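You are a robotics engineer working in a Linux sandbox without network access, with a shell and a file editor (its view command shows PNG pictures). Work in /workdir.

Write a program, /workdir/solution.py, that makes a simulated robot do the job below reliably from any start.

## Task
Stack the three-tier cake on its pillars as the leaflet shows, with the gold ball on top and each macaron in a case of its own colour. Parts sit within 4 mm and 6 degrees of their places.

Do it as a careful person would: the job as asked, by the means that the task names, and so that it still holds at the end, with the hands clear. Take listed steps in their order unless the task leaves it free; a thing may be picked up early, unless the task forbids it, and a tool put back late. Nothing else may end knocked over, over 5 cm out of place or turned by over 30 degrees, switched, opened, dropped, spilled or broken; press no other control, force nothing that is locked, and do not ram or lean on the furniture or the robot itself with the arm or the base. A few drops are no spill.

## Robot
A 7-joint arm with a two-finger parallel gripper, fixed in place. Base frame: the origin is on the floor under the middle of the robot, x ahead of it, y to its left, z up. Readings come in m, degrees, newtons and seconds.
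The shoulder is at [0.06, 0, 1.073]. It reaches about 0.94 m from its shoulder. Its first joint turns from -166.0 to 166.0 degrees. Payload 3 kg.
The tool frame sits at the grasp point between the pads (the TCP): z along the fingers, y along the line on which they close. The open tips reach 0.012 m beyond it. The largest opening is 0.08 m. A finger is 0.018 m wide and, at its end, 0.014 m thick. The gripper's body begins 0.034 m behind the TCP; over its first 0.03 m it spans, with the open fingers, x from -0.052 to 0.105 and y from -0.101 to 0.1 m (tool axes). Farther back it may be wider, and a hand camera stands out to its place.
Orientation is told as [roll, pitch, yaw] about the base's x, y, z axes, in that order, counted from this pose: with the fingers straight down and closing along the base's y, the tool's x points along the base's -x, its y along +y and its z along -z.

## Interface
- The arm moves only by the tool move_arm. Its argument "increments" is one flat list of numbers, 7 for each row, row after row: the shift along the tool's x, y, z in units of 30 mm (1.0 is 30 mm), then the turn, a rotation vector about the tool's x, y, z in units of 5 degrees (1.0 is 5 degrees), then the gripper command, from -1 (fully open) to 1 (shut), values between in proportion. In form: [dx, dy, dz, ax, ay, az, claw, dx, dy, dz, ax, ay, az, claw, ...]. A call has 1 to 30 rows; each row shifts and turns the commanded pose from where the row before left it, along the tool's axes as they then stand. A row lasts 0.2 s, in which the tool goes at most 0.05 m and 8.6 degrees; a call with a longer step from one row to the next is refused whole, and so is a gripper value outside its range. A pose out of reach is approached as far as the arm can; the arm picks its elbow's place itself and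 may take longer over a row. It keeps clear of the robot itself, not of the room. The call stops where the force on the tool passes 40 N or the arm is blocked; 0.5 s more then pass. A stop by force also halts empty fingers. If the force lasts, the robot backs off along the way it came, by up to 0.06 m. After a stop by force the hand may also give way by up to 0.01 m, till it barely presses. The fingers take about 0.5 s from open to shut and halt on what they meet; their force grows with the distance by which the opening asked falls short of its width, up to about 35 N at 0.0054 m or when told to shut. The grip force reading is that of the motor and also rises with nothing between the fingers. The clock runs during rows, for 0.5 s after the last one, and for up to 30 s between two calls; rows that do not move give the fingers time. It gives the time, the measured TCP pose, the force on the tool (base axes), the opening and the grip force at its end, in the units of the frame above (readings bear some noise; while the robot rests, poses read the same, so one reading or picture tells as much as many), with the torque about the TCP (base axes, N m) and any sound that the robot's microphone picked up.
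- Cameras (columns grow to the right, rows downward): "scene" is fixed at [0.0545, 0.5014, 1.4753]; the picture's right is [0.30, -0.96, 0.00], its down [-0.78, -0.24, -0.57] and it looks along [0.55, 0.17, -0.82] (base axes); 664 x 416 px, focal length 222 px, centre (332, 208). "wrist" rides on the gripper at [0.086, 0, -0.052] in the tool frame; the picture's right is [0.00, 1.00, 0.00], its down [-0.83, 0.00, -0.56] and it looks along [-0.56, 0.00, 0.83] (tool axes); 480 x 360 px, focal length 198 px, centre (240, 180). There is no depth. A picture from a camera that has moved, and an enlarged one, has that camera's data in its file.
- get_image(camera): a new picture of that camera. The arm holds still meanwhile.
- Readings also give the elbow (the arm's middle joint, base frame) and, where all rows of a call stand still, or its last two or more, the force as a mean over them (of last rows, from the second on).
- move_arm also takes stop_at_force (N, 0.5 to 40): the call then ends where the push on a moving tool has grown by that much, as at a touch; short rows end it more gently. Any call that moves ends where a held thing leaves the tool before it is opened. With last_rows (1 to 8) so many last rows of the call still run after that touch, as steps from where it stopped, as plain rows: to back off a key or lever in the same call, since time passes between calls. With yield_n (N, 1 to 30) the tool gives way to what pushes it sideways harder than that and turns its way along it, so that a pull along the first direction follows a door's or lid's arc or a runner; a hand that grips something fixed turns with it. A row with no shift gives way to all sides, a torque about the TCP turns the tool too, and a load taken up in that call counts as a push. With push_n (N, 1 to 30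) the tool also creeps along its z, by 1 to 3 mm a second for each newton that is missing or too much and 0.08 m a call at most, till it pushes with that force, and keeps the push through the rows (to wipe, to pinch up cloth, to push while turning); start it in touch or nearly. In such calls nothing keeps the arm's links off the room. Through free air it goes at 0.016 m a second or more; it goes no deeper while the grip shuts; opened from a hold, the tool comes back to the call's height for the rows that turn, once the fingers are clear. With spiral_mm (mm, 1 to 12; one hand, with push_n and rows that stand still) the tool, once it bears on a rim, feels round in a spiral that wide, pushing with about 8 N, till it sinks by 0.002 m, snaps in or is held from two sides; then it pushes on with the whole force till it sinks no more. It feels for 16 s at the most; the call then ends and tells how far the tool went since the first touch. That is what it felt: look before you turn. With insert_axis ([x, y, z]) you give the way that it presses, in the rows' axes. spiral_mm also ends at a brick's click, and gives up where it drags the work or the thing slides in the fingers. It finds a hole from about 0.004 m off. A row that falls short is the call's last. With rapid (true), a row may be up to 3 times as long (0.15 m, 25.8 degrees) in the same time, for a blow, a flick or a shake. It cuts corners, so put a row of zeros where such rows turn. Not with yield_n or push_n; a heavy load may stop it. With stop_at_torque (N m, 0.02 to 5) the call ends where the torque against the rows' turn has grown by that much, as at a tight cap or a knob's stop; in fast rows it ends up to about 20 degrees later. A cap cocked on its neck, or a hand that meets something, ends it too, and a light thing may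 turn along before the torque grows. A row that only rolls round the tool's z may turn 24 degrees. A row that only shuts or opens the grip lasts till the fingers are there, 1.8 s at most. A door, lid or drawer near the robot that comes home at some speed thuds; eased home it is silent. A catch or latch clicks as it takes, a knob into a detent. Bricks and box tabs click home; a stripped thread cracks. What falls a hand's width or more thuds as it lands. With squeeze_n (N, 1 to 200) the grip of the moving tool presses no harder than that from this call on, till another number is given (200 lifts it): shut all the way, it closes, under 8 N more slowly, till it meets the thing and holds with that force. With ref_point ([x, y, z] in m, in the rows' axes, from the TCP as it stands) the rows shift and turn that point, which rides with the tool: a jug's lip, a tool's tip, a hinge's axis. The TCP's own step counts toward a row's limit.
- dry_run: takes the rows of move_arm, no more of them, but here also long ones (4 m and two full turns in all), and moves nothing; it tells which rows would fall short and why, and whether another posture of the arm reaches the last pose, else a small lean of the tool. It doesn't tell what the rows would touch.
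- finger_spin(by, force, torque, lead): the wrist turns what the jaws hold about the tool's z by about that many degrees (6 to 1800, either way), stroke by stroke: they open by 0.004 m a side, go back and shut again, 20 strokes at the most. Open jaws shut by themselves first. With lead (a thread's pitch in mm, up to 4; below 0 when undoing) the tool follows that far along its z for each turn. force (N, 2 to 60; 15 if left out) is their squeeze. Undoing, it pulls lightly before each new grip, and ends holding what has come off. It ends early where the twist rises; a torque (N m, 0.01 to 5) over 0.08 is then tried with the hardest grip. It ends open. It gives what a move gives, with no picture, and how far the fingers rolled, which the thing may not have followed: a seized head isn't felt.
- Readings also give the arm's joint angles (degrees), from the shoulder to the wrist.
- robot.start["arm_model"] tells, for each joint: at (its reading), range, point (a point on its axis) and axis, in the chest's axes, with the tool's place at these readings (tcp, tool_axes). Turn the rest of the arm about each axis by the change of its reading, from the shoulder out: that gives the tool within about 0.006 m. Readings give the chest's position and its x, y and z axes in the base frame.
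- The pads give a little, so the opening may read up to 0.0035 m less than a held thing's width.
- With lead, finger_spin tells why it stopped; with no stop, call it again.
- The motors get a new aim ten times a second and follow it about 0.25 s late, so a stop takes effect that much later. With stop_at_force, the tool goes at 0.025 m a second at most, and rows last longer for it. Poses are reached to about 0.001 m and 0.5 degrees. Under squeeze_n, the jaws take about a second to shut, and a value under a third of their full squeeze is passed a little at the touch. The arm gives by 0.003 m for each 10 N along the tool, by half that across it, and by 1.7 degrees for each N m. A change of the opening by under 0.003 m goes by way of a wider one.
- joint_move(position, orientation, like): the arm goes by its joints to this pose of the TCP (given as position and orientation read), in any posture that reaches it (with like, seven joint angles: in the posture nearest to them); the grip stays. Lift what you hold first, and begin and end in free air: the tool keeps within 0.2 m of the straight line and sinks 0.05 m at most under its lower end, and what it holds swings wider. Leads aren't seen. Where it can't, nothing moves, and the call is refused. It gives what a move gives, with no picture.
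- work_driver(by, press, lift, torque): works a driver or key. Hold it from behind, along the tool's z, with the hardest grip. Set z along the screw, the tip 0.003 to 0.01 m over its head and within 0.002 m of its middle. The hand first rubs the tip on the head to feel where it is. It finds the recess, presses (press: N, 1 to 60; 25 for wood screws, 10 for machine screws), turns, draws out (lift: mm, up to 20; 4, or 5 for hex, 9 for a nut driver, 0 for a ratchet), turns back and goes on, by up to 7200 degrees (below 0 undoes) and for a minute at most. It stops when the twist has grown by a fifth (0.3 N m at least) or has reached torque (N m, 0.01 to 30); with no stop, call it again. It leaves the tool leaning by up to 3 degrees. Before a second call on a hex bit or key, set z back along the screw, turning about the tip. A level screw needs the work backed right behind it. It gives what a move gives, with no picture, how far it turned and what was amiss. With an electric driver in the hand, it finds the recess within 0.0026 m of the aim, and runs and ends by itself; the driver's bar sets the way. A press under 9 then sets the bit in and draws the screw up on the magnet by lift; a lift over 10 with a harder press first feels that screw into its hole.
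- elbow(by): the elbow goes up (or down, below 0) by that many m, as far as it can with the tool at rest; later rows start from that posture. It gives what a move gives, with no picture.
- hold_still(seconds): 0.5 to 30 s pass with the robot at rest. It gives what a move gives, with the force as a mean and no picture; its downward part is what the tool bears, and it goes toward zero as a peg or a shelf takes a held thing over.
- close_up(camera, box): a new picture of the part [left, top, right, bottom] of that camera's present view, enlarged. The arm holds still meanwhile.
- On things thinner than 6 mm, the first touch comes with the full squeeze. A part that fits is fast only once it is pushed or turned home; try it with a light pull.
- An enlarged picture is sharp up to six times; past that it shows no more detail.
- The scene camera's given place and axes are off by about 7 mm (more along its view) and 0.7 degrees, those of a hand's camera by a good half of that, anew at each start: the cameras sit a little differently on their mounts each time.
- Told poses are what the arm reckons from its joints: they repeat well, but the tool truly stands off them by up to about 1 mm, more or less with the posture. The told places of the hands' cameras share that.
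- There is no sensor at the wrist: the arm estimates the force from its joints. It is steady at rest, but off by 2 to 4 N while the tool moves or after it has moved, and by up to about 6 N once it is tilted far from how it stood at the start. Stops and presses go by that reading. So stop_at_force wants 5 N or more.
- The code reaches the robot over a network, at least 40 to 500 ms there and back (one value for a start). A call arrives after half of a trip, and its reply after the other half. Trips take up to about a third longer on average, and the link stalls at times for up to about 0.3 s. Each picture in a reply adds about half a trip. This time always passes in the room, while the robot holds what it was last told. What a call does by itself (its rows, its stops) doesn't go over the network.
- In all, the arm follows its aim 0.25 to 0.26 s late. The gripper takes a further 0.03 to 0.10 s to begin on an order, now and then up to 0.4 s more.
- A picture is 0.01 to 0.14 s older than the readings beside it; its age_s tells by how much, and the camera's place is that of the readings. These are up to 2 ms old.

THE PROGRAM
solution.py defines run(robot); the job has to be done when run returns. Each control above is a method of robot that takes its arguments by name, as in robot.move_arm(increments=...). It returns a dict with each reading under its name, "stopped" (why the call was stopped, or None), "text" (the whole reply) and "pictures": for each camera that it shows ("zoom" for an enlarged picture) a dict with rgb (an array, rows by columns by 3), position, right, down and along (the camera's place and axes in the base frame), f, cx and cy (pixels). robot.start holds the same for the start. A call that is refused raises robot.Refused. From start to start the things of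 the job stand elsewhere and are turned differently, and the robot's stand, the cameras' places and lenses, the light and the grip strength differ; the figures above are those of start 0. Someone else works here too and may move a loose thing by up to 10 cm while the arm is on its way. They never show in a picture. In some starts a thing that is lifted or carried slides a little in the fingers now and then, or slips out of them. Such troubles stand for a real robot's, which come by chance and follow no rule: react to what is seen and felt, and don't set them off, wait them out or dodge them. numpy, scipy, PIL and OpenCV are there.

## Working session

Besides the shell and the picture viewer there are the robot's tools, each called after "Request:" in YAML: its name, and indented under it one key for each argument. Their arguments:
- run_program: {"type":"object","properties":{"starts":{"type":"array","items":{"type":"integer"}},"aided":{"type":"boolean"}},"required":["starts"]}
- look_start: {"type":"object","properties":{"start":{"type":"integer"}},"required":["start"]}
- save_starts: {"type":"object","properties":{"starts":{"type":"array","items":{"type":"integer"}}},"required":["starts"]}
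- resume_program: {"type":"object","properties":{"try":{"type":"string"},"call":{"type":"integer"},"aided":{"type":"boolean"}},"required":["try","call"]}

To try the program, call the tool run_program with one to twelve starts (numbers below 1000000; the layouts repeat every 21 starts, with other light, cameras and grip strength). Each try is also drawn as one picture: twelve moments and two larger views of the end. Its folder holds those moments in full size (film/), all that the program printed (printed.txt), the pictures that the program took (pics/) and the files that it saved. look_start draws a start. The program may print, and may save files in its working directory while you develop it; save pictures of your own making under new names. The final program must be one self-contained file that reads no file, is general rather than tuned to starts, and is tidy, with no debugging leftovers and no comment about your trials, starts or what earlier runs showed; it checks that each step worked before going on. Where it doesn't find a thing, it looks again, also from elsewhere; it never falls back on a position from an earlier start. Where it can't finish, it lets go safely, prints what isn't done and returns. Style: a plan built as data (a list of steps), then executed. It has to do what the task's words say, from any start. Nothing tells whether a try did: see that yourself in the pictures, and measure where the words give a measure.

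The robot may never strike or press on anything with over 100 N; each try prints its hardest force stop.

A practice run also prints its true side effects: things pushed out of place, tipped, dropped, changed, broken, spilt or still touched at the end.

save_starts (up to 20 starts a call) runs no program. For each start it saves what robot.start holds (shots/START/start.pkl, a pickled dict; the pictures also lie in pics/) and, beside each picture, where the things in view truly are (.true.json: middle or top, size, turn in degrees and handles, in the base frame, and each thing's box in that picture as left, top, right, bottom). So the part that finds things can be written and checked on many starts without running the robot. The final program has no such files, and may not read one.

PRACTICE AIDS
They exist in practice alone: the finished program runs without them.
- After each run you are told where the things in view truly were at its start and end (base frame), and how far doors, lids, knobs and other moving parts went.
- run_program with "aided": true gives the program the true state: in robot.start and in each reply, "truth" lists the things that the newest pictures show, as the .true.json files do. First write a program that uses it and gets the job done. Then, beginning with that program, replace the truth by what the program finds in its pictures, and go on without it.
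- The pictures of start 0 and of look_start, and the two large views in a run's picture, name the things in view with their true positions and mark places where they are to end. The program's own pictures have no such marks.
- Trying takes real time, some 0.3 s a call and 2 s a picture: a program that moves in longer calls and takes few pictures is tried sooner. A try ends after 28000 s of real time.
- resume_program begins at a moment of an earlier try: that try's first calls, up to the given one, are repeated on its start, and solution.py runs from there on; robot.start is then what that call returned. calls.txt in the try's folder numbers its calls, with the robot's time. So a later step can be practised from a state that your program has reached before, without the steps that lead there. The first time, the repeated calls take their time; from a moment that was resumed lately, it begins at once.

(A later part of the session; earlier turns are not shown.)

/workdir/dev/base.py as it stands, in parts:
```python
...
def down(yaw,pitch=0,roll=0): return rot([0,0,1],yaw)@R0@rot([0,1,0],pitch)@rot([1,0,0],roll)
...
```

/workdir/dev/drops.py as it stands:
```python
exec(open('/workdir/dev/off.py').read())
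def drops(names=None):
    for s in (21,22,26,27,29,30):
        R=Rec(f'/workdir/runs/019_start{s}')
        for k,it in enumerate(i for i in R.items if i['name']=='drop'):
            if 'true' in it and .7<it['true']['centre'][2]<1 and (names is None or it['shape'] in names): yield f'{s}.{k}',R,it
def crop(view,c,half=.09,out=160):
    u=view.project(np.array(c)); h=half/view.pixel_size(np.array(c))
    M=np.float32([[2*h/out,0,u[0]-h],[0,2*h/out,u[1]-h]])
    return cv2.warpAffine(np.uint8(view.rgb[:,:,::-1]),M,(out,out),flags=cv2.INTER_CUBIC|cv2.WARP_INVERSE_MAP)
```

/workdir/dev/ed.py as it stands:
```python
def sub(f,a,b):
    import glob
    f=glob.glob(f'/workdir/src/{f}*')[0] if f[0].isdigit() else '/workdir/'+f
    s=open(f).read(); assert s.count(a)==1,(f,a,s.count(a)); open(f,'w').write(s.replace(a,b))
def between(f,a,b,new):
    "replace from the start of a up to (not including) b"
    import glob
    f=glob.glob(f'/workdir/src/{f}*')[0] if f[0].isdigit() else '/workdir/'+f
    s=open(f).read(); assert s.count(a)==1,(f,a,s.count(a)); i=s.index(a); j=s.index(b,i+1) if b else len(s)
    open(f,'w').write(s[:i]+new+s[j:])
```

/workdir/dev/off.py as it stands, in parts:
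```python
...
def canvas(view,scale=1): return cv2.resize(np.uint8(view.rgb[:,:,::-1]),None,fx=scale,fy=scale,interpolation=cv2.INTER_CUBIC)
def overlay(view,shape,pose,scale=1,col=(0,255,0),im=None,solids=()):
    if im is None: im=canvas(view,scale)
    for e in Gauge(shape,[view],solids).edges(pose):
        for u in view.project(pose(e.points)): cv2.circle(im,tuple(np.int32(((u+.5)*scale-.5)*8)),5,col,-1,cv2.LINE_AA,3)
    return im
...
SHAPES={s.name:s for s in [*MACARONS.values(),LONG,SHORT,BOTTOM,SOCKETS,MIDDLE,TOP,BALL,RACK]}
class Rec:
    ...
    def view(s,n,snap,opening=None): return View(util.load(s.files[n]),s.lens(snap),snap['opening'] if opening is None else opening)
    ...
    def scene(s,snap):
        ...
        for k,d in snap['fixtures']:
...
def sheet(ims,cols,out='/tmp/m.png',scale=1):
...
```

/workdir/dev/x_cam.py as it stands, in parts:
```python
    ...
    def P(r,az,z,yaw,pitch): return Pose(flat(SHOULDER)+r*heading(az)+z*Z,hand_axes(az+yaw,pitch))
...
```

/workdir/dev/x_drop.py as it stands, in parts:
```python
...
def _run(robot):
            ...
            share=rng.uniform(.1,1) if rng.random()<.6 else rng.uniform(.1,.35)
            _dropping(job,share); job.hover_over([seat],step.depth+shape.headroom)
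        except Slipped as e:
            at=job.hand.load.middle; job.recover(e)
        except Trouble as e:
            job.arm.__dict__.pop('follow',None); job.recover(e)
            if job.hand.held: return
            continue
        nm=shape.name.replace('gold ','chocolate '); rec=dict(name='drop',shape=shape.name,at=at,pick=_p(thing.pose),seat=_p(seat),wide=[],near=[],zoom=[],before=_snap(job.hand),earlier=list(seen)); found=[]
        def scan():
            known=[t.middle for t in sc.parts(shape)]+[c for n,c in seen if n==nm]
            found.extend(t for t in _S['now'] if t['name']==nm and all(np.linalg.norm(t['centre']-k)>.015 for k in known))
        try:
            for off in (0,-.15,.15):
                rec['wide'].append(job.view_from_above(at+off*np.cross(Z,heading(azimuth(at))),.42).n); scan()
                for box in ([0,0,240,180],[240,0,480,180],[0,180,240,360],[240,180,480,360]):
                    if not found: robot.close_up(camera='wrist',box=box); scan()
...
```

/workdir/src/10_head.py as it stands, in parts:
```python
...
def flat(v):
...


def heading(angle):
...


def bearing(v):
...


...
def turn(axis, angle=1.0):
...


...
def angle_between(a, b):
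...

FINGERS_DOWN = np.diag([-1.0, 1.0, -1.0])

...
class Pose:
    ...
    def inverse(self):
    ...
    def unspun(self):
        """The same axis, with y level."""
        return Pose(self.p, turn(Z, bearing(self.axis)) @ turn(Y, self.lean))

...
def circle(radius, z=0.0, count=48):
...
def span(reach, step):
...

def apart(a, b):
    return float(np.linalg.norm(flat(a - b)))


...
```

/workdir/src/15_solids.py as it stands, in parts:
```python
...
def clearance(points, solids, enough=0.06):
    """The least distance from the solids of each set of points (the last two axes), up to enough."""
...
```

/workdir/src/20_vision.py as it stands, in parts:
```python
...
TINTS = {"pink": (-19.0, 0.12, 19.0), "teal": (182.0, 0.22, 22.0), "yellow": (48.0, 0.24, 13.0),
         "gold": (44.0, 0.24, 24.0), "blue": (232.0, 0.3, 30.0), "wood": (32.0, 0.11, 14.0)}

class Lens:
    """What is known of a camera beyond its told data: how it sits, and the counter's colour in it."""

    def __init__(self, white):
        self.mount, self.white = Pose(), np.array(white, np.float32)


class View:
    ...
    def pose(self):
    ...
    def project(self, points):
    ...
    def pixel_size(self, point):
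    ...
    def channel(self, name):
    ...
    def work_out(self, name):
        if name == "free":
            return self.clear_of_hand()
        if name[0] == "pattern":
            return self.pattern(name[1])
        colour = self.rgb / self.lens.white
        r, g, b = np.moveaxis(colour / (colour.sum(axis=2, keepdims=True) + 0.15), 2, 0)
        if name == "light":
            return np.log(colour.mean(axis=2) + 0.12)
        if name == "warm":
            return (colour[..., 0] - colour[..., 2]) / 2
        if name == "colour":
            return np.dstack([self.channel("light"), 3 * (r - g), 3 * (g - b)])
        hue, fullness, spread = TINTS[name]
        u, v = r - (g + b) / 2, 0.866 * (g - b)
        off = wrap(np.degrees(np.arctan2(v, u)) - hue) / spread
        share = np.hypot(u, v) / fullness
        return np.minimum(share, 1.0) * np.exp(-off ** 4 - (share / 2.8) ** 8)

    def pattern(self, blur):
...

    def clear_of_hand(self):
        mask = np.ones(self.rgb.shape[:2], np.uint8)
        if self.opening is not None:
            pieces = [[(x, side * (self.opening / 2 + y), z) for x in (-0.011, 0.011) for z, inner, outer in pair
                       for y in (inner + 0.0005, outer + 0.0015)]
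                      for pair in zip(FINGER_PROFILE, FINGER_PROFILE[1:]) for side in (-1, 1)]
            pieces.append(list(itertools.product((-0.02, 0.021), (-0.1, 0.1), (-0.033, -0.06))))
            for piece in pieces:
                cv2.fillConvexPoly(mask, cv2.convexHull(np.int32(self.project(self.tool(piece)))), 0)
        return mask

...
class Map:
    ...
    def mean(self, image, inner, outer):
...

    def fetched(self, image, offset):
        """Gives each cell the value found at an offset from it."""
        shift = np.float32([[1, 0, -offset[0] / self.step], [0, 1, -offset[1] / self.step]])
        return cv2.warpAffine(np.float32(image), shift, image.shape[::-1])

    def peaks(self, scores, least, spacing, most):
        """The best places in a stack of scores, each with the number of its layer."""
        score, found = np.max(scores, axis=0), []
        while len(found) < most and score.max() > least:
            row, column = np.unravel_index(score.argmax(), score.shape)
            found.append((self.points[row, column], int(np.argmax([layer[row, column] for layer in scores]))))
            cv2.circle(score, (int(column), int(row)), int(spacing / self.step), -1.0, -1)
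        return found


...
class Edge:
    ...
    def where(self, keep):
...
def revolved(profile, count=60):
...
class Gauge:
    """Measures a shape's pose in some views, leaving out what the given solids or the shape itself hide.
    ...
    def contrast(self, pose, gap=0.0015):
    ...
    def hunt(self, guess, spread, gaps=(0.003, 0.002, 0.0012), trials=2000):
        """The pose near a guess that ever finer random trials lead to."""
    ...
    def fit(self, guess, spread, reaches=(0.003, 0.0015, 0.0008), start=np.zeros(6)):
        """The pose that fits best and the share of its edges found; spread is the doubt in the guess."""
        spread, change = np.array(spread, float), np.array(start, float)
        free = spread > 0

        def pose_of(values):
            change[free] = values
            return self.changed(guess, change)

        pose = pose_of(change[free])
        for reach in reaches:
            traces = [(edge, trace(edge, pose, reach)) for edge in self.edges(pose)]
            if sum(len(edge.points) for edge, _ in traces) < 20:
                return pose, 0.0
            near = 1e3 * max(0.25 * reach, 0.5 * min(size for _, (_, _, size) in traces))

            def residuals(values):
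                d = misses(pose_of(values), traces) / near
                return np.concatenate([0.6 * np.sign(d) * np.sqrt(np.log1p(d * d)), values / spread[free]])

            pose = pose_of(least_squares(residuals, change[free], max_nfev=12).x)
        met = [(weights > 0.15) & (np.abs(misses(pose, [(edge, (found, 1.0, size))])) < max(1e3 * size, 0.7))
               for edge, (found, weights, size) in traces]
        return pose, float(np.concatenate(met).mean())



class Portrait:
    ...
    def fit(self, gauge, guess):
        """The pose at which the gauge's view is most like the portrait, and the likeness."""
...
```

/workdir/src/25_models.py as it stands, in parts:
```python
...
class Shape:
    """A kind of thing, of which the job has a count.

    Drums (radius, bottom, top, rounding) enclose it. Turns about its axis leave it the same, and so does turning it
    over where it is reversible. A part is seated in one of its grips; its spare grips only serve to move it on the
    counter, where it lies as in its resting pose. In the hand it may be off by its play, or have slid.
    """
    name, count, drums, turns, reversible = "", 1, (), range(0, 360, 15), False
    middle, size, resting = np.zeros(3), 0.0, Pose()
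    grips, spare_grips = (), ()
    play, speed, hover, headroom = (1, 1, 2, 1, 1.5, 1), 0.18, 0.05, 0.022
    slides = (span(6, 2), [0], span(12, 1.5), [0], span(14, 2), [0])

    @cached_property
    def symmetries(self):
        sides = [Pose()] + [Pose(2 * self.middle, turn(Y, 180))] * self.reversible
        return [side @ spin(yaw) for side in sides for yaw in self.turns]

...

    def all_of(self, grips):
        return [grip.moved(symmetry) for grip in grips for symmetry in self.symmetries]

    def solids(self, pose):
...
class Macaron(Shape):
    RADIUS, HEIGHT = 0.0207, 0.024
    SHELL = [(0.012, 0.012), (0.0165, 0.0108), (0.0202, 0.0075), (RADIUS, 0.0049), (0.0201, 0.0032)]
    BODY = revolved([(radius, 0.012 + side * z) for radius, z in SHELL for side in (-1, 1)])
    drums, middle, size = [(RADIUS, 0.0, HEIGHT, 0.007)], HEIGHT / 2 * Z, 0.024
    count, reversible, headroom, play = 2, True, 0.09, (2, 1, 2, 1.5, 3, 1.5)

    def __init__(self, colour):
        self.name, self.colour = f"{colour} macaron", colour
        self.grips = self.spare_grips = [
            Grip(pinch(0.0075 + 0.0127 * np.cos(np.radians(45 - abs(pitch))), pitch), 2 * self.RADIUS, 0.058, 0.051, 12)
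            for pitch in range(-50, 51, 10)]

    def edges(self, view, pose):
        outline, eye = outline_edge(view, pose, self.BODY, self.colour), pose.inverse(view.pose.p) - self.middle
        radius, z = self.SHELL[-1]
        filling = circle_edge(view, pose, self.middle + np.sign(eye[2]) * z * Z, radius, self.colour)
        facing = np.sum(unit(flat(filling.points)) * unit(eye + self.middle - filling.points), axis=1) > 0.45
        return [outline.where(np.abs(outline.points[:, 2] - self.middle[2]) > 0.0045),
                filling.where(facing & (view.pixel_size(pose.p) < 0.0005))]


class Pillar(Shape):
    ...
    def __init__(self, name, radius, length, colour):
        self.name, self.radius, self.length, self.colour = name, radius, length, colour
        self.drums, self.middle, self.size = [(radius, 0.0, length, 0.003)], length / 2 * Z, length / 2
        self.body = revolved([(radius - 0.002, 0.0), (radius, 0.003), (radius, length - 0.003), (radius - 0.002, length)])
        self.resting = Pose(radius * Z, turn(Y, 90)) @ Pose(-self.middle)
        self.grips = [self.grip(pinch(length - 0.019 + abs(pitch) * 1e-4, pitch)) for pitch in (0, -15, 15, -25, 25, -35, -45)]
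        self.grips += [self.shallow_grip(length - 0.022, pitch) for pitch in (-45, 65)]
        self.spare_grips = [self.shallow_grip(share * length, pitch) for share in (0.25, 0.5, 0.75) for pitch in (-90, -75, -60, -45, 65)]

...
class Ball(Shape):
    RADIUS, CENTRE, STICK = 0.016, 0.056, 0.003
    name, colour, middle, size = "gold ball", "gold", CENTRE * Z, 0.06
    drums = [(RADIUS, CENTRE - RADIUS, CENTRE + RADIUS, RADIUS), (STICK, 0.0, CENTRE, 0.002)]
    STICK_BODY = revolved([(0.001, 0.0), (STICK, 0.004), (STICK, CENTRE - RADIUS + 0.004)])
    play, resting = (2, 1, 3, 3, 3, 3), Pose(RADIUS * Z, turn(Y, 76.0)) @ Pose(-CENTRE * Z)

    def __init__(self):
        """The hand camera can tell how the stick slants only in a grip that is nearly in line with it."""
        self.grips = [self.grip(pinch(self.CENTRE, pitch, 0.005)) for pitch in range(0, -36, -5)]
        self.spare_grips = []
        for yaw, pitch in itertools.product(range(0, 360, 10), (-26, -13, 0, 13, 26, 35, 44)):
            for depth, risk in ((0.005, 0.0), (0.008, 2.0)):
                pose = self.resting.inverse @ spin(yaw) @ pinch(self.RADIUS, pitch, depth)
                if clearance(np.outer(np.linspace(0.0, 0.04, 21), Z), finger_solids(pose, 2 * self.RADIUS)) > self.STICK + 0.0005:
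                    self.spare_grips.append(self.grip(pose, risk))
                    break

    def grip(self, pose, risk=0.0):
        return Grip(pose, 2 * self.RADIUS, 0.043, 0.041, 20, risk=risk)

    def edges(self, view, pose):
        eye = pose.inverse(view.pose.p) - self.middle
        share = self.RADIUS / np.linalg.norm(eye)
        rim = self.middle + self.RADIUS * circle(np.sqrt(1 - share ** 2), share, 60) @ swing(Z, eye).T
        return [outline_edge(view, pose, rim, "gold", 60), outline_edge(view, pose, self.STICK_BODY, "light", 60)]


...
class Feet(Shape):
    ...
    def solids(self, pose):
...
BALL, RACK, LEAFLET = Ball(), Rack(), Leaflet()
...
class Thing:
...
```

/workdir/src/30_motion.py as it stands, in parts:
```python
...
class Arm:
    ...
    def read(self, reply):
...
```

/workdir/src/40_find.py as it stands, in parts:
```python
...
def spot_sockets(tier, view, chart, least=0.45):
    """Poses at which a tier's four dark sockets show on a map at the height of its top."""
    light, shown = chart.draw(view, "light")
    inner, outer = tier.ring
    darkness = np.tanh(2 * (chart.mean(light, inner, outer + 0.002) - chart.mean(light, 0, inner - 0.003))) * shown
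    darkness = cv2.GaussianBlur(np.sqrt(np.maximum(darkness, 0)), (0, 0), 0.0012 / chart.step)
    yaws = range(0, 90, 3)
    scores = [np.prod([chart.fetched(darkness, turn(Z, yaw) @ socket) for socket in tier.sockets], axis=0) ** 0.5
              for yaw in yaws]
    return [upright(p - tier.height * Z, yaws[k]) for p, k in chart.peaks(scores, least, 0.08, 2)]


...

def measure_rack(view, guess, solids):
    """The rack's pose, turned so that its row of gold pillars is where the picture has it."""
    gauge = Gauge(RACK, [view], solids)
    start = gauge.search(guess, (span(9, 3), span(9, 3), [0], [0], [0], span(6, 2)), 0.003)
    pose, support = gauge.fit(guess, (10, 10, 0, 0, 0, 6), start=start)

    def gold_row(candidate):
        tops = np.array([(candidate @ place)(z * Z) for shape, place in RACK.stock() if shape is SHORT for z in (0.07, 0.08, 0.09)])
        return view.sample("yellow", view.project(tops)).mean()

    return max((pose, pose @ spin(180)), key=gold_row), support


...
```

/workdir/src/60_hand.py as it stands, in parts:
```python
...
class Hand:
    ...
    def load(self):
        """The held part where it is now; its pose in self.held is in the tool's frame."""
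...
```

View /tmp/m.png

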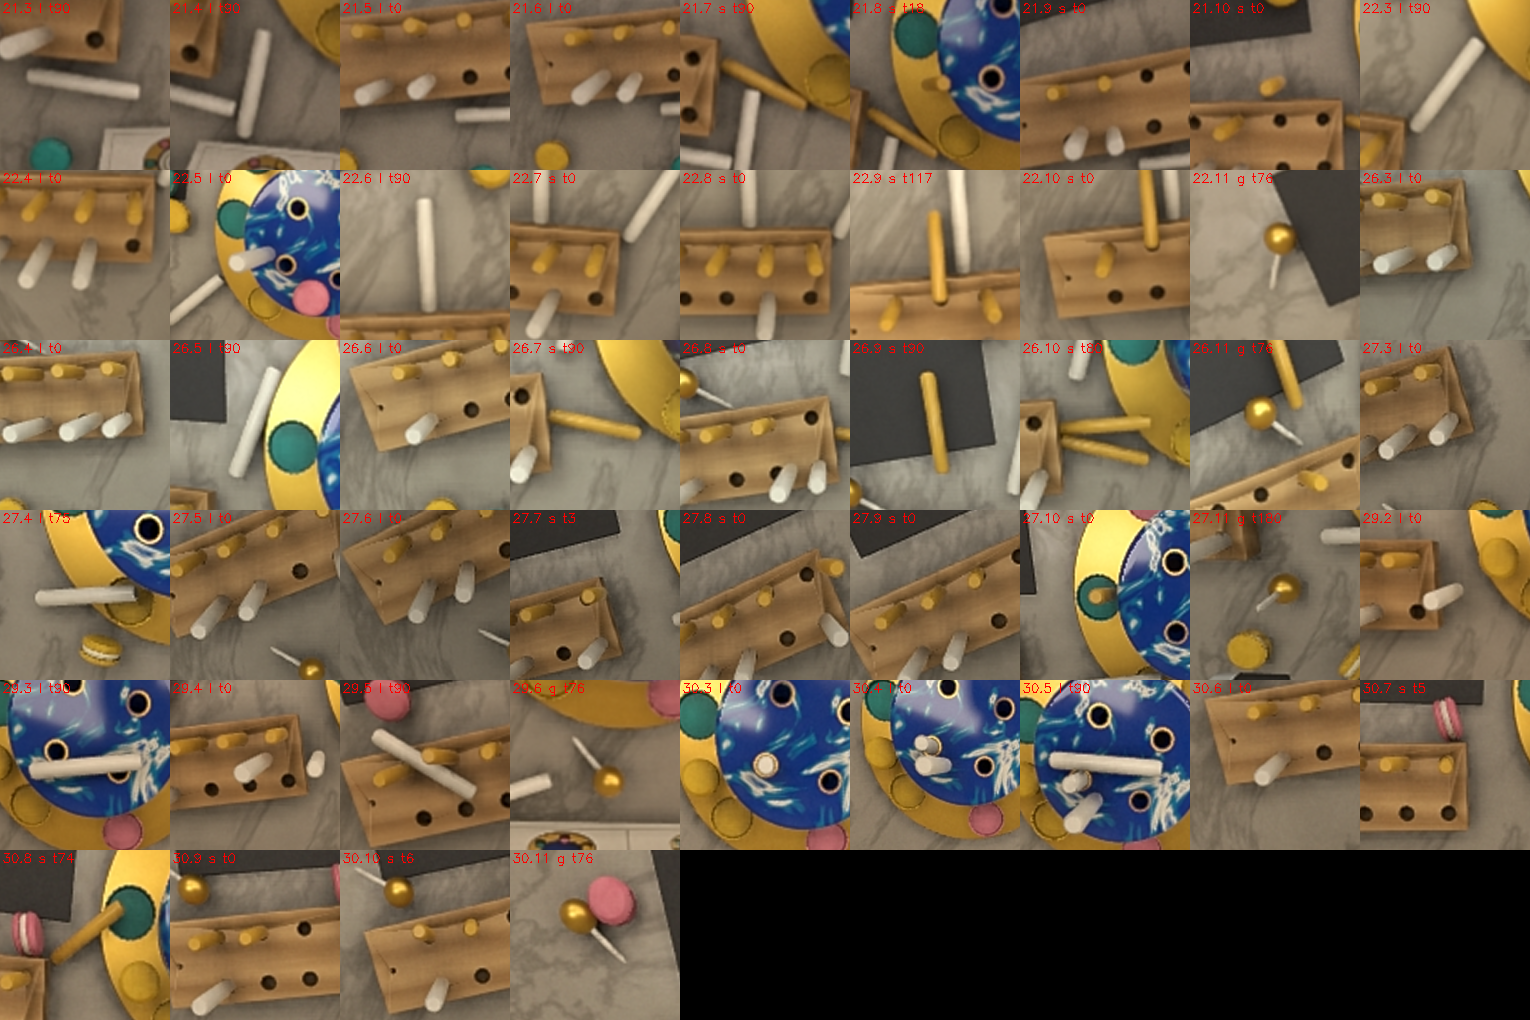

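```bash
cd /workdir; cat > /tmp/e.py <<'E'
exec(open('/workdir/dev/ed.py').read())
sub('20','''        hue, fullness, spread = TINTS[name]
        u, v = r - (g + b) / 2, 0.866 * (g - b)
''','''        u, v = r - (g + b) / 2, 0.866 * (g - b)
        if name == "white":
            return np.clip(4 * self.channel("light") + 0.4, 0, 1) * np.exp(-(np.hypot(u, v) / 0.08) ** 4)
        hue, fullness, spread = TINTS[name]
''')
sub('20','''    def clear_of_hand(self):''','''    def standing_out(self, width, slim):
        """How much bars or patches of a width in pixels differ from what lies on both sides of them."""
        colour, contrasts = cv2.GaussianBlur(self.channel("colour"), (0, 0), width / 7), []
        for way in circle(0.8 * width, 0.0, 16)[:8]:
            a, b = (colour - slid_image(colour, side * way, cv2.BORDER_REPLICATE) for side in (-1, 1))
            contrasts.append(np.sqrt(np.maximum(np.sum(a * b, axis=2), 0)))
        return np.tanh(np.sort(contrasts, axis=0)[-1 if slim else 2] / 0.25)

    def clear_of_hand(self):''')
sub('20','''class Lens:''','''def slid_image(image, offset, border=cv2.BORDER_CONSTANT):
    """Gives each pixel the value found at an offset from it."""
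    shift = np.float32([[1, 0, -offset[0]], [0, 1, -offset[1]]])
    return cv2.warpAffine(np.float32(image), shift, image.shape[1::-1], borderMode=border)


class Lens:''')
between('20','    def fetched(self','    def peaks(','')
sub('40','chart.fetched(darkness, turn(Z, yaw) @ socket)','slid_image(darkness, turn(Z, yaw) @ socket / chart.step)')
sub('20','''        return pose, float(np.concatenate(met).mean())


''','''        return pose, float(np.concatenate(met).mean())

''')
sub('15','''for side in (-1, 1)])



def finger_solids''','''for side in (-1, 1)])


def finger_solids''')
E
python3 /tmp/e.py; cat > /tmp/t.py <<'E'
exec(open('/workdir/dev/drops.py').read())
ims=[]
for tag,R,it in drops():
    if tag in('21.7','26.10','27.4','29.3','21.8','27.10','30.0','27.0','29.5','27.11','29.0','22.9'):
        v=R.view(it['wide'][0],it['before'],.08); sh=SHAPES[it['shape']]; slim=isinstance(sh,Pillar)
        w=(2*sh.radius if slim else 2*sh.RADIUS)/v.pixel_size(np.array(it['true']['centre']))
        t=time.time(); s=v.standing_out(w,slim); s2=s*cv2.GaussianBlur(v.channel(sh.colour),(0,0),w/7)
        a=crop(v,it['true']['centre'],.17,250); v.rgb=np.dstack([s2*255]*3); b=crop(v,it['true']['centre'],.17,250)
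        cv2.putText(a,f"{tag} {it['shape']}",(2,12),0,.42,(0,0,255),1); ims+=[a,b]
print(time.time()-t); sheet(ims,6)
E
python3 /tmp/t.py
```

```text
0.14124298095703125
```

View /tmp/m.png

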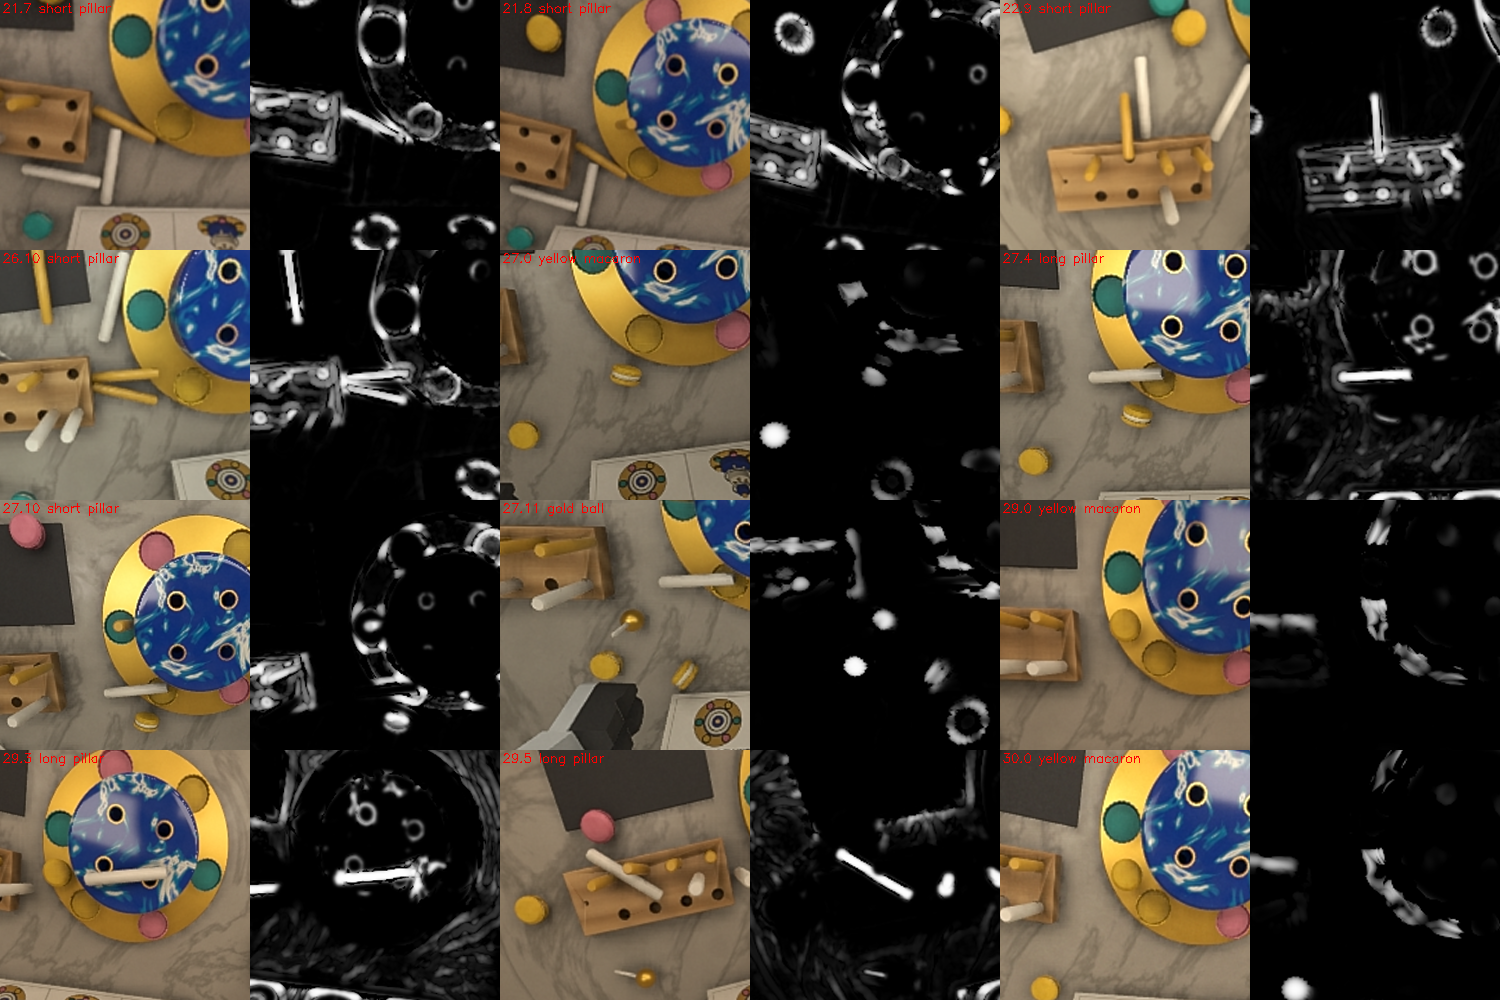

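```bash
cd /workdir; cat > /tmp/e.py <<'E'
exec(open('/workdir/dev/ed.py').read())
sub('10','''def apart(a, b):''','''def directions(count):
    """Directions spread evenly over the sphere, from straight up to straight down."""
    z = np.linspace(1, -1, count)[:, None]
    return np.sqrt(1 - z ** 2) * heading(137.508 * np.arange(count)) + z * Z


def apart(a, b):''')
sub('10','''        return Pose(self.p, turn(Z, bearing(self.axis)) @ turn(Y, self.lean))''','''        return Pose(self.p, pointing(self.axis))''')
sub('10','''FINGERS_DOWN = np''','''def pointing(axis):
    """Axes with z along a direction and y level."""
    return turn(Z, bearing(axis)) @ turn(Y, angle_between(axis, Z))


FINGERS_DOWN = np''')
sub('25','''    middle, size, resting = np.zeros(3), 0.0, Pose()
''','''    middle, size, width, core, resting = np.zeros(3), 0.0, 0.0, np.zeros(1), Pose()
''')
sub('25','''    def all_of(self''','''    def centred(self, point, axis):
        return Pose(point, pointing(axis)) @ Pose(-self.middle)

    def all_of(self''')
sub('25','''    drums, middle, size = [(RADIUS, 0.0, HEIGHT, 0.007)], HEIGHT / 2 * Z, 0.024''','''    drums, middle, size, width = [(RADIUS, 0.0, HEIGHT, 0.007)], HEIGHT / 2 * Z, 0.024, 2 * RADIUS''')
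sub('25','''        self.body = revolved([(radius - 0.002''','''        self.width, self.core = 2 * radius, np.linspace(-1, 1, 9) * (length / 2 - radius)
        self.body = revolved([(radius - 0.002''')
sub('25','''    name, colour, middle, size = "gold ball", "gold", CENTRE * Z, 0.06''','''    name, colour, middle, size, width = "gold ball", "gold", CENTRE * Z, 0.06, 2 * RADIUS''')
sub('40','''def measure_rack(''','''def evidence_of(shape, view, height, known):
    """A picture of how much each pixel looks like the middle of a part; known things count as unseen."""
    width = shape.width * view.f / (view.pose.p[2] - height)
    tint = cv2.GaussianBlur(view.channel(shape.colour), (0, 0), width / 7)
    evidence = tint * np.max([view.standing_out(scale * width, len(shape.core) > 1) for scale in (1.0, 1.6)], axis=0)
    for thing in known:
        cv2.fillConvexPoly(evidence, cv2.convexHull(np.int32(view.project(thing.pose(thing.shape.skin)))), UNSEEN)
    return np.where(view.channel("free") > 0, evidence, np.float32(UNSEEN))


def spot_strays(shape, views, centre, known, is_free, most=5):
    """Poses at which a part stands out in all views, however it lies in the free space over a point of the counter."""
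    pictures = [evidence_of(shape, view, centre[2] + 0.03, known) for view in views]

    def evidence(points):
        grids = (np.float32(view.project(points)).reshape(len(points), -1, 2) for view in views)
        seen = [cv2.remap(picture, grid, None, cv2.INTER_LINEAR, borderValue=UNSEEN) for picture, grid in zip(pictures, grids)]
        return (np.prod(np.add(seen, 0.1), axis=0) ** (1 / len(views))).reshape(points.shape[:-1])

    cells = centre + np.stack(np.meshgrid(span(0.25, 0.004), span(0.25, 0.004), np.arange(0.008, 0.33, 0.004)), axis=-1)
    scores = evidence(cells).ravel()
    cells = cells.reshape(-1, 3)[np.argsort(-scores)[:min(20000, np.sum(scores > 0.4))]]
    cells = cells[is_free(cells)][:1500] if len(cells) else cells
    axes, found = directions(600)[:300 if len(shape.core) > 1 else 1], []
    if len(cells):
        cores = cells[:, None, None] + axes[:, None] * shape.core[:, None]
        scores = (evidence(cores) * (cores[..., 2] > centre[2])).mean(axis=2)
        while len(found) < most and scores.max() > 0.4:
            cell, axis = np.unravel_index(scores.argmax(), scores.shape)
            found.append(shape.centred(cells[cell], axes[axis]))
            scores[clearance(cells[:, None], shape.solids(found[-1])) < 0.006] = 0
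    return found


def measure_stray(shape, views, guess, solids):
    """Measures a part of which little more than the place is known."""
    gauge = Gauge(shape, views, solids)
    if len(shape.core) == 1 and not isinstance(shape, Tier):
        axes = directions(90)[:45 if shape.reversible else 90]
        guess = gauge.hunt(guess, (3, 3, 3, 0, 0, 0), (0.003,), 500)
        guess = max((shape.centred(guess(shape.middle), axis) for axis in axes), key=lambda pose: gauge.contrast(pose, 0.002))
    return gauge.fit(gauge.hunt(guess, (4, 4, 4, 7, 7, 7)), (4, 4, 4, 6, 6, 6))


def measure_rack(''')
sub('20','''

def slid_image''','''UNSEEN = 0.2


def slid_image''')
E
python3 /tmp/e.py; cat > /tmp/t.py <<'E'
exec(open('/workdir/dev/drops.py').read())
import multiprocessing as mp
D=list(drops([n for n in SHAPES if 'tier' not in n]))
def one(k):
    tag,R,it=D[k]; sn=it['before']; sc=R.scene(sn); sh=SHAPES[it['shape']]; V=[R.view(n,sn,.08) for n in it['wide']]
    c=np.array(it['true']['centre']); t=time.time(); solids=sc.solids()
    known=[t for t in sc.built+sc.racked+sc.loose if t.shape.size<.07]
    free=lambda p:(clearance(p[:,None],solids)>.003)&(np.minimum(sc.front.inverse(p)[:,1],sc.side.inverse(p)[:,1])>0)
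    G=spot_strays(sh,V,flat(it['at'])+sc.counter*Z,known,free); t1=time.time()-t
    cen=lambda p:p(.036*Z) if sh is BALL else p(sh.middle)
    out=[]
    for g in G:
        p,s=measure_stray(sh,V,g,solids); e=np.linalg.norm(cen(p)-c)*1e3
        old=any(n==sh.name.replace('gold ','chocolate ') and np.linalg.norm(cen(p)-x)<.015 for n,x in it['earlier'])
        out.append(f"{s:.2f}"+(f"*[{e:.0f}mm {p.lean:.0f}]" if e<25 else 'o' if old else ''))
    return f"{tag} {sh.name[:8]} t{it['true']['tilt']} z{(c[2]-.74)*1e3:.0f}: {' '.join(out)} ({t1:.0f}/{time.time()-t:.0f}s)"
with mp.Pool(2) as P:
    for l in P.imap(one,range(len(D))): print(l,flush=True)
E
OMP_NUM_THREADS=1 OPENBLAS_NUM_THREADS=1 python3 /tmp/t.py
```

```text
21.0 yellow m t0 z17: 0.49*[4mm 27] 0.43*[7mm 31] 0.31 0.30 0.43 (1/4s)
21.1 pink mac t0 z12: 0.94*[3mm 11] 0.93*[4mm 7] 0.94*[4mm 24] 0.88 0.72 (1/3s)
21.2 teal mac t0 z17: 0.78*[4mm 14] 0.96 0.77*[5mm 26] 0.95 0.86 (1/3s)
21.3 long pil t90 z8: 0.96*[3mm 87] 0.96*[2mm 92] 0.54 0.52 0.56 (2/4s)
21.4 long pil t90 z8: 0.99*[2mm 89] 0.96o 0.53 0.96o 0.55 (2/3s)
21.5 long pil t0 z61: 0.71 0.71 0.79 0.96o 0.88 (2/4s)
21.6 long pil t0 z85: 0.88 0.87 0.96o 0.75 0.99o (2/3s)
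21.7 short pi t90 z7: 0.88*[2mm 88] 0.88*[2mm 89] 0.45 0.46 0.57 (2/3s)
21.8 short pi t18 z57: 0.87 0.43 0.37 0.51 0.80*[1mm 18] (2/3s)
21.9 short pi t0 z52: 0.54 0.82*[2mm 1] 0.78o 0.49 0.61 (1/3s)
21.10 short pi t0 z46: 0.88*[2mm 1] 0.86o 0.57 0.57 0.84o (2/4s)
22.0 yellow m t0 z12: 0.88*[3mm 17] 0.90*[3mm 14] 0.30 0.24 0.29 (1/3s)
22.2 teal mac t0 z24: 0.84*[1mm 49] 0.89*[2mm 56] 0.98 1.00 0.84*[3mm 52] (1/3s)
22.3 long pil t90 z8: 0.57 0.44 0.97*[2mm 89] 0.54 0.55 (2/4s)
22.4 long pil t0 z61: 0.98o 0.52 0.85 0.57 0.98o (2/4s)
22.5 long pil t0 z127: 0.94o 0.43 0.54 0.56 0.48 (2/4s)
22.6 long pil t90 z8: 0.99o 0.55 0.97*[3mm 91] 0.48 0.55 (2/4s)
22.7 short pi t0 z52: 0.54 0.40 0.68 0.94*[3mm 2] 0.77 (2/3s)
22.8 short pi t0 z52: 0.35 0.57 0.92*[2mm 0] 0.78 0.78 (2/4s)
22.9 short pi t117 z26: 0.95*[2mm 62] 0.95*[2mm 62] 0.64 0.78 0.65 (2/4s)
22.10 short pi t0 z52: 0.94o 0.93*[3mm 1] 0.94o 0.95o 0.77 (2/4s)
22.11 gold bal t76 z11: 0.33 1.00*[3mm 77] 0.36 0.71*[25mm 148] 0.56 (1/8s)
26.0 yellow m t0 z12: 1.00*[1mm 25] 1.00*[2mm 22] 1.00*[2mm 17] 0.16 0.63*[11mm 24] (1/4s)
26.3 long pil t0 z61: 0.51 0.52 0.56 0.68 0.43 (3/4s)
26.4 long pil t0 z85: 0.53 0.47 0.50 0.63 0.64 (2/4s)
26.5 long pil t90 z8: 0.51 0.91*[1mm 90] 0.51 0.59 0.49 (2/3s)
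26.6 long pil t0 z61: 0.96o 0.54 0.92*[1mm 0] 0.58 0.49 (2/4s)
26.7 short pi t90 z7: 0.90*[5mm 75] 0.95*[2mm 86] 0.71*[15mm 54] 0.44 0.50 (2/4s)
26.8 short pi t0 z52: 0.90o 0.84o 0.60 0.99o 0.40 (2/4s)
26.9 short pi t90 z12: 1.00*[0mm 91] 0.96o 0.37 0.78o 1.00*[0mm 89] (2/3s)
26.10 short pi t80 z14: 0.71 0.78*[22mm 37] 1.00o 0.72*[23mm 18] 0.45 (3/4s)
26.11 gold bal t76 z11: 0.51 0.98*[1mm 75] 0.36 0.39 0.98*[1mm 75] (1/6s)
27.0 yellow m t90 z21: 0.23 0.36 0.32 0.26 0.23 (1/3s)
27.3 long pil t0 z61: 0.41 0.44 0.63 0.62 0.55 (3/4s)
27.4 long pil t75 z21: 0.90*[3mm 65] 0.83*[23mm 55] 0.68 0.92*[2mm 75] 0.60 (2/3s)
27.5 long pil t0 z61: 0.97o 0.97o 0.52 0.47 0.97o (2/4s)
27.6 long pil t0 z61: 0.97o 0.98o 0.98o 0.55 0.40 (2/3s)
27.7 short pi t3 z76: 0.55 0.54 0.43 0.83*[1mm 2] 0.45 (3/4s)
27.8 short pi t0 z52: 0.52 0.57 0.40 0.48 0.58 (2/4s)
27.9 short pi t0 z52: 0.58 0.47 0.53 0.60 0.61 (2/3s)
27.10 short pi t0 z58: 0.45 0.51 0.55 0.29 0.36 (2/4s)
27.11 gold bal t180 z32: 0.29 0.21 0.44 0.44 0.29 (1/5s)
29.0 yellow m t0 z24: 0.43*[25mm 45] 0.29 0.27 0.31 0.70 (1/4s)
29.1 pink mac t0 z12: 0.69 0.68 0.62 0.11 0.11 (1/3s)
29.2 long pil t0 z55: 0.88*[2mm 0] 0.50 0.66 0.48 0.65 (2/4s)
29.3 long pil t90 z80: 0.36*[11mm 17] 0.44*[10mm 10] 0.42*[25mm 17] 0.42 0.59 (3/4s)
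29.4 long pil t0 z85: 0.71o 0.78o 0.48 0.52 0.38 (2/4s)
29.5 long pil t90 z38: 0.81o 0.61 0.54o 0.92 0.59 (2/4s)
29.6 gold bal t76 z11: 0.38 0.27 0.32 0.61 0.80 (1/8s)
30.0 yellow m t180 z24: 0.26*[25mm 42] 1.00 0.42 0.48 0.30 (1/4s)
30.3 long pil t0 z67: 0.60 0.45 0.51 0.55 0.54 (2/3s)
30.4 long pil t0 z127: 0.49 0.84*[1mm 0] 0.63 0.55 0.47 (2/3s)
30.5 long pil t90 z80: 0.56*[5mm 26] 0.53*[16mm 17] 0.49 0.58 0.46 (2/3s)
30.6 long pil t0 z61: 0.43 0.60 0.51 0.57 0.50 (2/4s)
30.7 short pi t5 z52: 0.87*[2mm 7] 0.54 0.42 0.67 0.50 (2/3s)
30.8 short pi t74 z19: 0.93*[3mm 73] 0.93*[2mm 73] 0.80*[8mm 74] 0.40 0.44 (2/4s)
30.9 short pi t0 z52: 0.95o 0.95o 0.41 0.49 0.93*[1mm 2] (2/3s)
30.10 short pi t6 z52: 0.95o 0.77*[3mm 6] 0.44 0.49 0.35 (2/3s)
30.11 gold bal t76 z11: 0.96*[2mm 78] 0.66*[22mm 134] 0.33 0.36 0.49 (1/6s)
```

```bash
cd /workdir; cat > /tmp/t2.py <<'E'
exec(open('/workdir/dev/drops.py').read())
import multiprocessing as mp
D=list(drops([n for n in SHAPES if 'tier' not in n]))
def one(k):
    tag,R,it=D[k]; sn=it['before']; sc=R.scene(sn); sh=SHAPES[it['shape']]; V=[R.view(n,sn,.08) for n in it['zoom']]
    if len(V)<2: return tag,None,0,0
    c=np.array(it['true']['centre']); tilt=it['true']['tilt']; g=Gauge(sh,V,sc.solids()); mid=.036*Z if sh is BALL else sh.middle
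    P=[Pose(c,turn(Z,y)@turn(Y,tilt))@Pose(-mid) for y in (range(0,360,5) if 2<tilt<178 else [0])]
    P.sort(key=lambda p:-g.contrast(p)); p,s=max((g.fit(p,(3,3,3,3,3,3)) for p in P[:3]),key=lambda f:f[1])
    return tag,(p.p,p.R),s,np.linalg.norm(p(mid)-c)*1e3
with mp.Pool(2) as P: out=P.map(one,range(len(D)))
print(' | '.join(f'{t} {s:.2f} {e:.0f}' for t,p,s,e in out)); pickle.dump({t:p for t,p,s,e in out},open('dev/droppose.pkl','wb'))
E
OMP_NUM_THREADS=1 OPENBLAS_NUM_THREADS=1 python3 /tmp/t2.py
```

```text
21.0 0.80 3 | 21.1 0.98 2 | 21.2 0.92 1 | 21.3 0.99 1 | 21.4 1.00 2 | 21.5 0.94 2 | 21.6 0.92 1 | 21.7 0.99 1 | 21.8 0.93 2 | 21.9 0.95 2 | 21.10 0.96 1 | 22.0 1.00 2 | 22.2 1.00 2 | 22.3 1.00 2 | 22.4 0.93 2 | 22.5 0.94 2 | 22.6 0.97 2 | 22.7 0.88 2 | 22.8 0.97 1 | 22.9 1.00 1 | 22.10 0.95 1 | 22.11 1.00 2 | 26.0 1.00 1 | 26.3 0.95 1 | 26.4 0.94 1 | 26.5 1.00 1 | 26.6 0.92 1 | 26.7 1.00 1 | 26.8 0.97 0 | 26.9 1.00 1 | 26.10 0.97 2 | 26.11 1.00 1 | 27.0 1.00 1 | 27.3 0.93 1 | 27.4 1.00 1 | 27.5 0.97 1 | 27.6 0.95 1 | 27.7 0.96 1 | 27.8 0.95 1 | 27.9 0.99 1 | 27.10 0.98 1 | 27.11 1.00 2 | 29.0 0.58 1 | 29.1 0.99 1 | 29.2 0.94 1 | 29.3 0.98 1 | 29.4 0.95 1 | 29.5 1.00 1 | 29.6 0.99 1 | 30.0 0.51 1 | 30.3 0.94 1 | 30.4 0.95 2 | 30.5 0.99 2 | 30.6 0.95 1 | 30.7 0.97 2 | 30.8 0.98 2 | 30.9 0.98 2 | 30.10 0.99 1 | 30.11 0.95 2
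```

```bash
cd /workdir; cat >> dev/drops.py <<'E'
TP={k:v and Pose(*v) for k,v in pickle.load(open('/workdir/dev/droppose.pkl','rb')).items()} if glob.glob('/workdir/dev/droppose.pkl') else {}
ALL=list(drops([n for n in SHAPES if 'tier' not in n]))
def scene_for(k):
    tag,R,it=ALL[k]; sc=R.scene(it['before']); sc.fixtures=[f for f in sc.fixtures if isinstance(f,Block)]
    sc.loose+=[Thing(SHAPES[i['shape']],TP[t]) for t,r,i in ALL[:k] if r is R]
    return sc
E
cat > /tmp/t.py <<'E'
exec(open('/workdir/dev/drops.py').read())
import multiprocessing as mp
def one(k):
    tag,R,it=ALL[k]; sn=it['before']; sc=scene_for(k); sh=SHAPES[it['shape']]; V=[R.view(n,sn,.08) for n in it['wide']]
    T=TP[tag]; t=time.time(); solids=sc.solids()
    known=[t for t in sc.built+sc.racked+sc.loose if t.shape.size<.07]
    free=lambda p:(clearance(p[:,None],solids)>.003)&(np.minimum(sc.front.inverse(p)[:,1],sc.side.inverse(p)[:,1])>0)
    cen=flat(it['at'])+sc.counter*Z
    G=spot_strays(sh,V,cen,known,free)
    pics=[evidence_of(sh,v,cen[2]+.03,known) for v in V]
    def ev(p):
        pts=p(sh.middle+np.outer(sh.core,Z))
        return np.array([cv2.remap(pic,np.float32(v.project(pts))[None],None,1,borderValue=UNSEEN).mean() for pic,v in zip(pics,V)])
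    out=[]
    for g in G:
        e=np.linalg.norm(g(sh.middle)-T(sh.middle))*1e3; a=angle_between(g.axis,T.axis); a=min(a,180-a)
        out.append(f"{ev(g).mean():.2f}"+(f"*[{e:.0f} {a:.0f}]" if e<25 else ''))
    return f"{tag} {sh.name[:8]} t{it['true']['tilt']} z{(T(sh.middle)[2]-.74)*1e3:.0f} d{apart(T.p,cen)*1e3:.0f} true {(ev(T)*100).round()}: {' '.join(out)}"
with mp.Pool(2) as P:
    for l in P.imap(one,range(len(ALL))): print(l,flush=True)
E
OMP_NUM_THREADS=1 OPENBLAS_NUM_THREADS=1 python3 /tmp/t.py
```

```text
21.0 yellow m t0 z19 d85 true [100.  99. 100.]: 1.00*[4 1] 0.99*[21 1] 0.96 0.95 0.95
21.1 pink mac t0 z13 d100 true [95. 96. 95.]: 0.96*[4 0] 0.94*[24 0] 0.79 0.68 0.67
21.2 teal mac t0 z18 d76 true [98. 98. 98.]: 0.98*[3 1] 0.97 0.97*[23 1] 0.95 0.82
21.3 long pil t90 z9 d114 true [98. 98. 97.]: 0.97*[13 25] 0.96*[2 8] 0.94 0.94 0.93
21.4 long pil t90 z8 d98 true [99. 98. 99.]: 0.98*[4 6] 0.93 0.93 0.91 0.90
21.5 long pil t0 z61 d59 true [93. 42. 53.]: 0.95 0.86 0.86 0.86 0.80
21.6 long pil t0 z86 d100 true [88. 75. 40.]: 0.94 0.85 0.86 0.82 0.83
21.7 short pi t90 z8 d81 true [84. 87. 81.]: 0.85*[8 17] 0.87 0.85 0.82*[22 33] 0.78
21.8 short pi t18 z58 d67 true [71. 82. 59.]: 0.86 0.85 0.83 0.82*[11 4] 0.82
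21.9 short pi t0 z53 d1 true [89. 94. 85.]: 0.90*[8 0] 0.84 0.81 0.82 0.80
21.10 short pi t0 z46 d59 true [92. 81. 94.]: 0.91*[10 0] 0.86 0.82 0.81 0.76
22.0 yellow m t0 z14 d63 true [99. 99. 99.]: 0.99*[3 0] 0.98*[23 0] 0.96 0.94 0.94
22.2 teal mac t0 z25 d42 true [99. 99. 99.]: 0.99*[4 1] 0.97*[24 1] 0.96 0.85 0.72
22.3 long pil t90 z8 d49 true [97. 95. 98.]: 0.96 0.96 0.96*[6 8] 0.93 0.90
22.4 long pil t0 z62 d59 true [65. 57. 64.]: 0.96 0.94 0.93 0.90 0.88
22.5 long pil t0 z128 d88 true [93. 70. 74.]: 0.93 0.93 0.93 0.92 0.91
22.6 long pil t90 z10 d96 true [96. 93. 97.]: 0.96 0.95*[3 4] 0.88 0.88 0.87
22.7 short pi t0 z54 d47 true [80. 90. 82.]: 0.91 0.90 0.88 0.86*[7 1] 0.82
22.8 short pi t0 z52 d21 true [84. 86. 85.]: 0.90 0.87 0.86*[9 1] 0.83 0.83
22.9 short pi t117 z26 d4 true [88. 92. 89.]: 0.90*[2 5] 0.86*[14 24] 0.83 0.81 0.82
22.10 short pi t0 z53 d47 true [86. 83. 87.]: 0.87*[6 1] 0.81 0.80 0.77 0.77
22.11 gold bal t76 z15 d143 true [80. 86. 88.]: 0.93 0.91*[5 76] 0.89 0.82*[22 76] 0.78
26.0 yellow m t0 z12 d66 true [99. 99. 99.]: 0.99*[1 1] 0.98*[22 1] 0.91 0.70 0.68
26.3 long pil t0 z61 d66 true [91. 68. 57.]: 0.94 0.88 0.88 0.85 0.85
26.4 long pil t0 z85 d102 true [81. 94. 22.]: 0.93 0.88 0.87 0.85 0.86
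26.5 long pil t90 z7 d116 true [83. 96. 80.]: 0.94 0.94*[7 4] 0.94 0.92 0.92
26.6 long pil t0 z61 d91 true [82. 80. 51.]: 0.86 0.80*[19 5] 0.77 0.70 0.66
26.7 short pi t90 z6 d37 true [87. 88. 88.]: 0.90*[14 29] 0.89*[2 4] 0.88 0.89 0.89
26.8 short pi t0 z52 d62 true [83. 87. 69.]: 0.88 0.81*[5 12] 0.77 0.75 0.74*[17 22]
26.9 short pi t90 z12 d140 true [89. 90. 89.]: 0.91*[5 6] 0.87 0.85*[12 2] 0.85 0.77
26.10 short pi t80 z13 d81 true [89. 84. 88.]: 0.92 0.92*[25 51] 0.90 0.90 0.89
26.11 gold bal t76 z15 d78 true [77. 83. 82.]: 0.92*[6 76] 0.84*[22 76] 0.75 0.74 0.73
27.0 yellow m t90 z21 d48 true [62. 64. 72.]: 0.96 0.94 0.94 0.94 0.94
27.3 long pil t0 z61 d61 true [82. 63. 32.]: 0.94 0.87 0.85 0.80 0.80
27.4 long pil t75 z22 d182 true [98. 99. 93.]: 0.99*[15 33] 0.98 0.94 0.93*[6 5] 0.90
27.5 long pil t0 z62 d76 true [65. 41. 41.]: 0.86 0.81 0.72 0.70 0.63
27.6 long pil t0 z62 d80 true [39. 41. 45.]: 0.66 0.60 0.59 0.57 0.56
27.7 short pi t3 z76 d67 true [73. 97. 90.]: 0.94 0.93 0.91 0.89*[9 2] 0.87
27.8 short pi t0 z53 d9 true [85. 89. 91.]: 0.97 0.94 0.92 0.92 0.87
27.9 short pi t0 z53 d71 true [86. 88. 71.]: 0.97 0.92 0.91 0.90 0.87
27.10 short pi t0 z59 d69 true [75. 86. 60.]: 0.98 0.96 0.96 0.96 0.94
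27.11 gold bal t180 z13 d250 true [86. 80. 93.]: 0.97 0.97 0.97 0.96 0.96
29.0 yellow m t0 z25 d64 true [93. 91. 98.]: 0.97*[18 1] 0.97 0.96 0.94 0.92
29.1 pink mac t0 z12 d197 true [44. 20. 20.]: 0.99 0.98 0.78 0.46 0.46
29.2 long pil t0 z56 d92 true [99. 76. 87.]: 0.96*[17 0] 0.95 0.94 0.93 0.93
29.3 long pil t90 z80 d25 true [100.  99. 100.]: 1.00*[13 90] 1.00*[10 86] 1.00 0.99 0.97
29.4 long pil t0 z85 d84 true [97. 72. 66.]: 0.94 0.93 0.89 0.88 0.87
29.5 long pil t90 z39 d158 true [94. 99. 59.]: 0.95 0.86 0.86 0.85 0.86
29.6 gold bal t76 z15 d138 true [90. 93. 89.]: 0.94 0.94 0.92 0.92 0.91*[4 78]
30.0 yellow m t180 z23 d45 true [98. 87. 97.]: 0.97*[18 1] 0.96*[11 1] 0.94 0.94 0.93
30.3 long pil t0 z67 d1 true [100.  44.  59.]: 0.95 0.94 0.93 0.91 0.90
30.4 long pil t0 z127 d46 true [97. 84. 87.]: 0.96 0.96*[13 0] 0.95 0.94 0.94
30.5 long pil t90 z80 d92 true [100. 100. 100.]: 1.00*[5 71] 1.00*[21 86] 0.99 0.99*[21 76] 0.96
30.6 long pil t0 z61 d92 true [77. 80. 59.]: 0.96 0.92 0.90 0.89 0.88
30.7 short pi t5 z51 d42 true [92. 96. 83.]: 0.91*[9 1] 0.90 0.89 0.80 0.75
30.8 short pi t74 z18 d85 true [97. 95. 98.]: 0.97*[4 5] 0.89*[11 7] 0.88*[22 17] 0.88 0.86
30.9 short pi t0 z52 d79 true [86. 88. 66.]: 0.88 0.83*[12 11] 0.82 0.76 0.74
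30.10 short pi t6 z52 d47 true [79. 89. 91.]: 0.89*[5 5] 0.78 0.79 0.77 0.75
30.11 gold bal t76 z16 d176 true [92. 88. 95.]: 0.96*[4 76] 0.88 0.77 0.76 0.73
```

```bash
cd /workdir; cat > /tmp/t.py <<'E'
exec(open('/workdir/dev/drops.py').read())
ims=[]
for k,(tag,R,it) in enumerate(ALL):
    if tag not in sys.argv[1:]: continue
    sn=it['before']; sc=scene_for(k); sh=SHAPES[it['shape']]; V=[R.view(n,sn,.08) for n in it['wide']]
    solids=sc.solids(); known=[t for t in sc.built+sc.racked+sc.loose if t.shape.size<.07]
    free=lambda p:(clearance(p[:,None],solids)>.003)&(np.minimum(sc.front.inverse(p)[:,1],sc.side.inverse(p)[:,1])>0)
    cen=flat(it['at'])+sc.counter*Z; G=spot_strays(sh,V,cen,known,free); print(tag,[int((g(sh.middle)[2]-.74)*1e3) for g in G])
    for v in V:
        im=canvas(v)
        for g in G: overlay(v,sh,g,im=im,col=(0,0,255))
        overlay(v,sh,TP[tag],im=im); ims.append(im[:300])
sheet(ims,3)
E
python3 /tmp/t.py 21.5 22.3 27.8 27.0
```

```text
21.5 [44, 24, 32, 28, 16]
22.3 [36, 40, 12, 60, 84]
27.0 [28, 24, 32, 96, 52]
27.8 [36, 36, 36, 52, 20]
```

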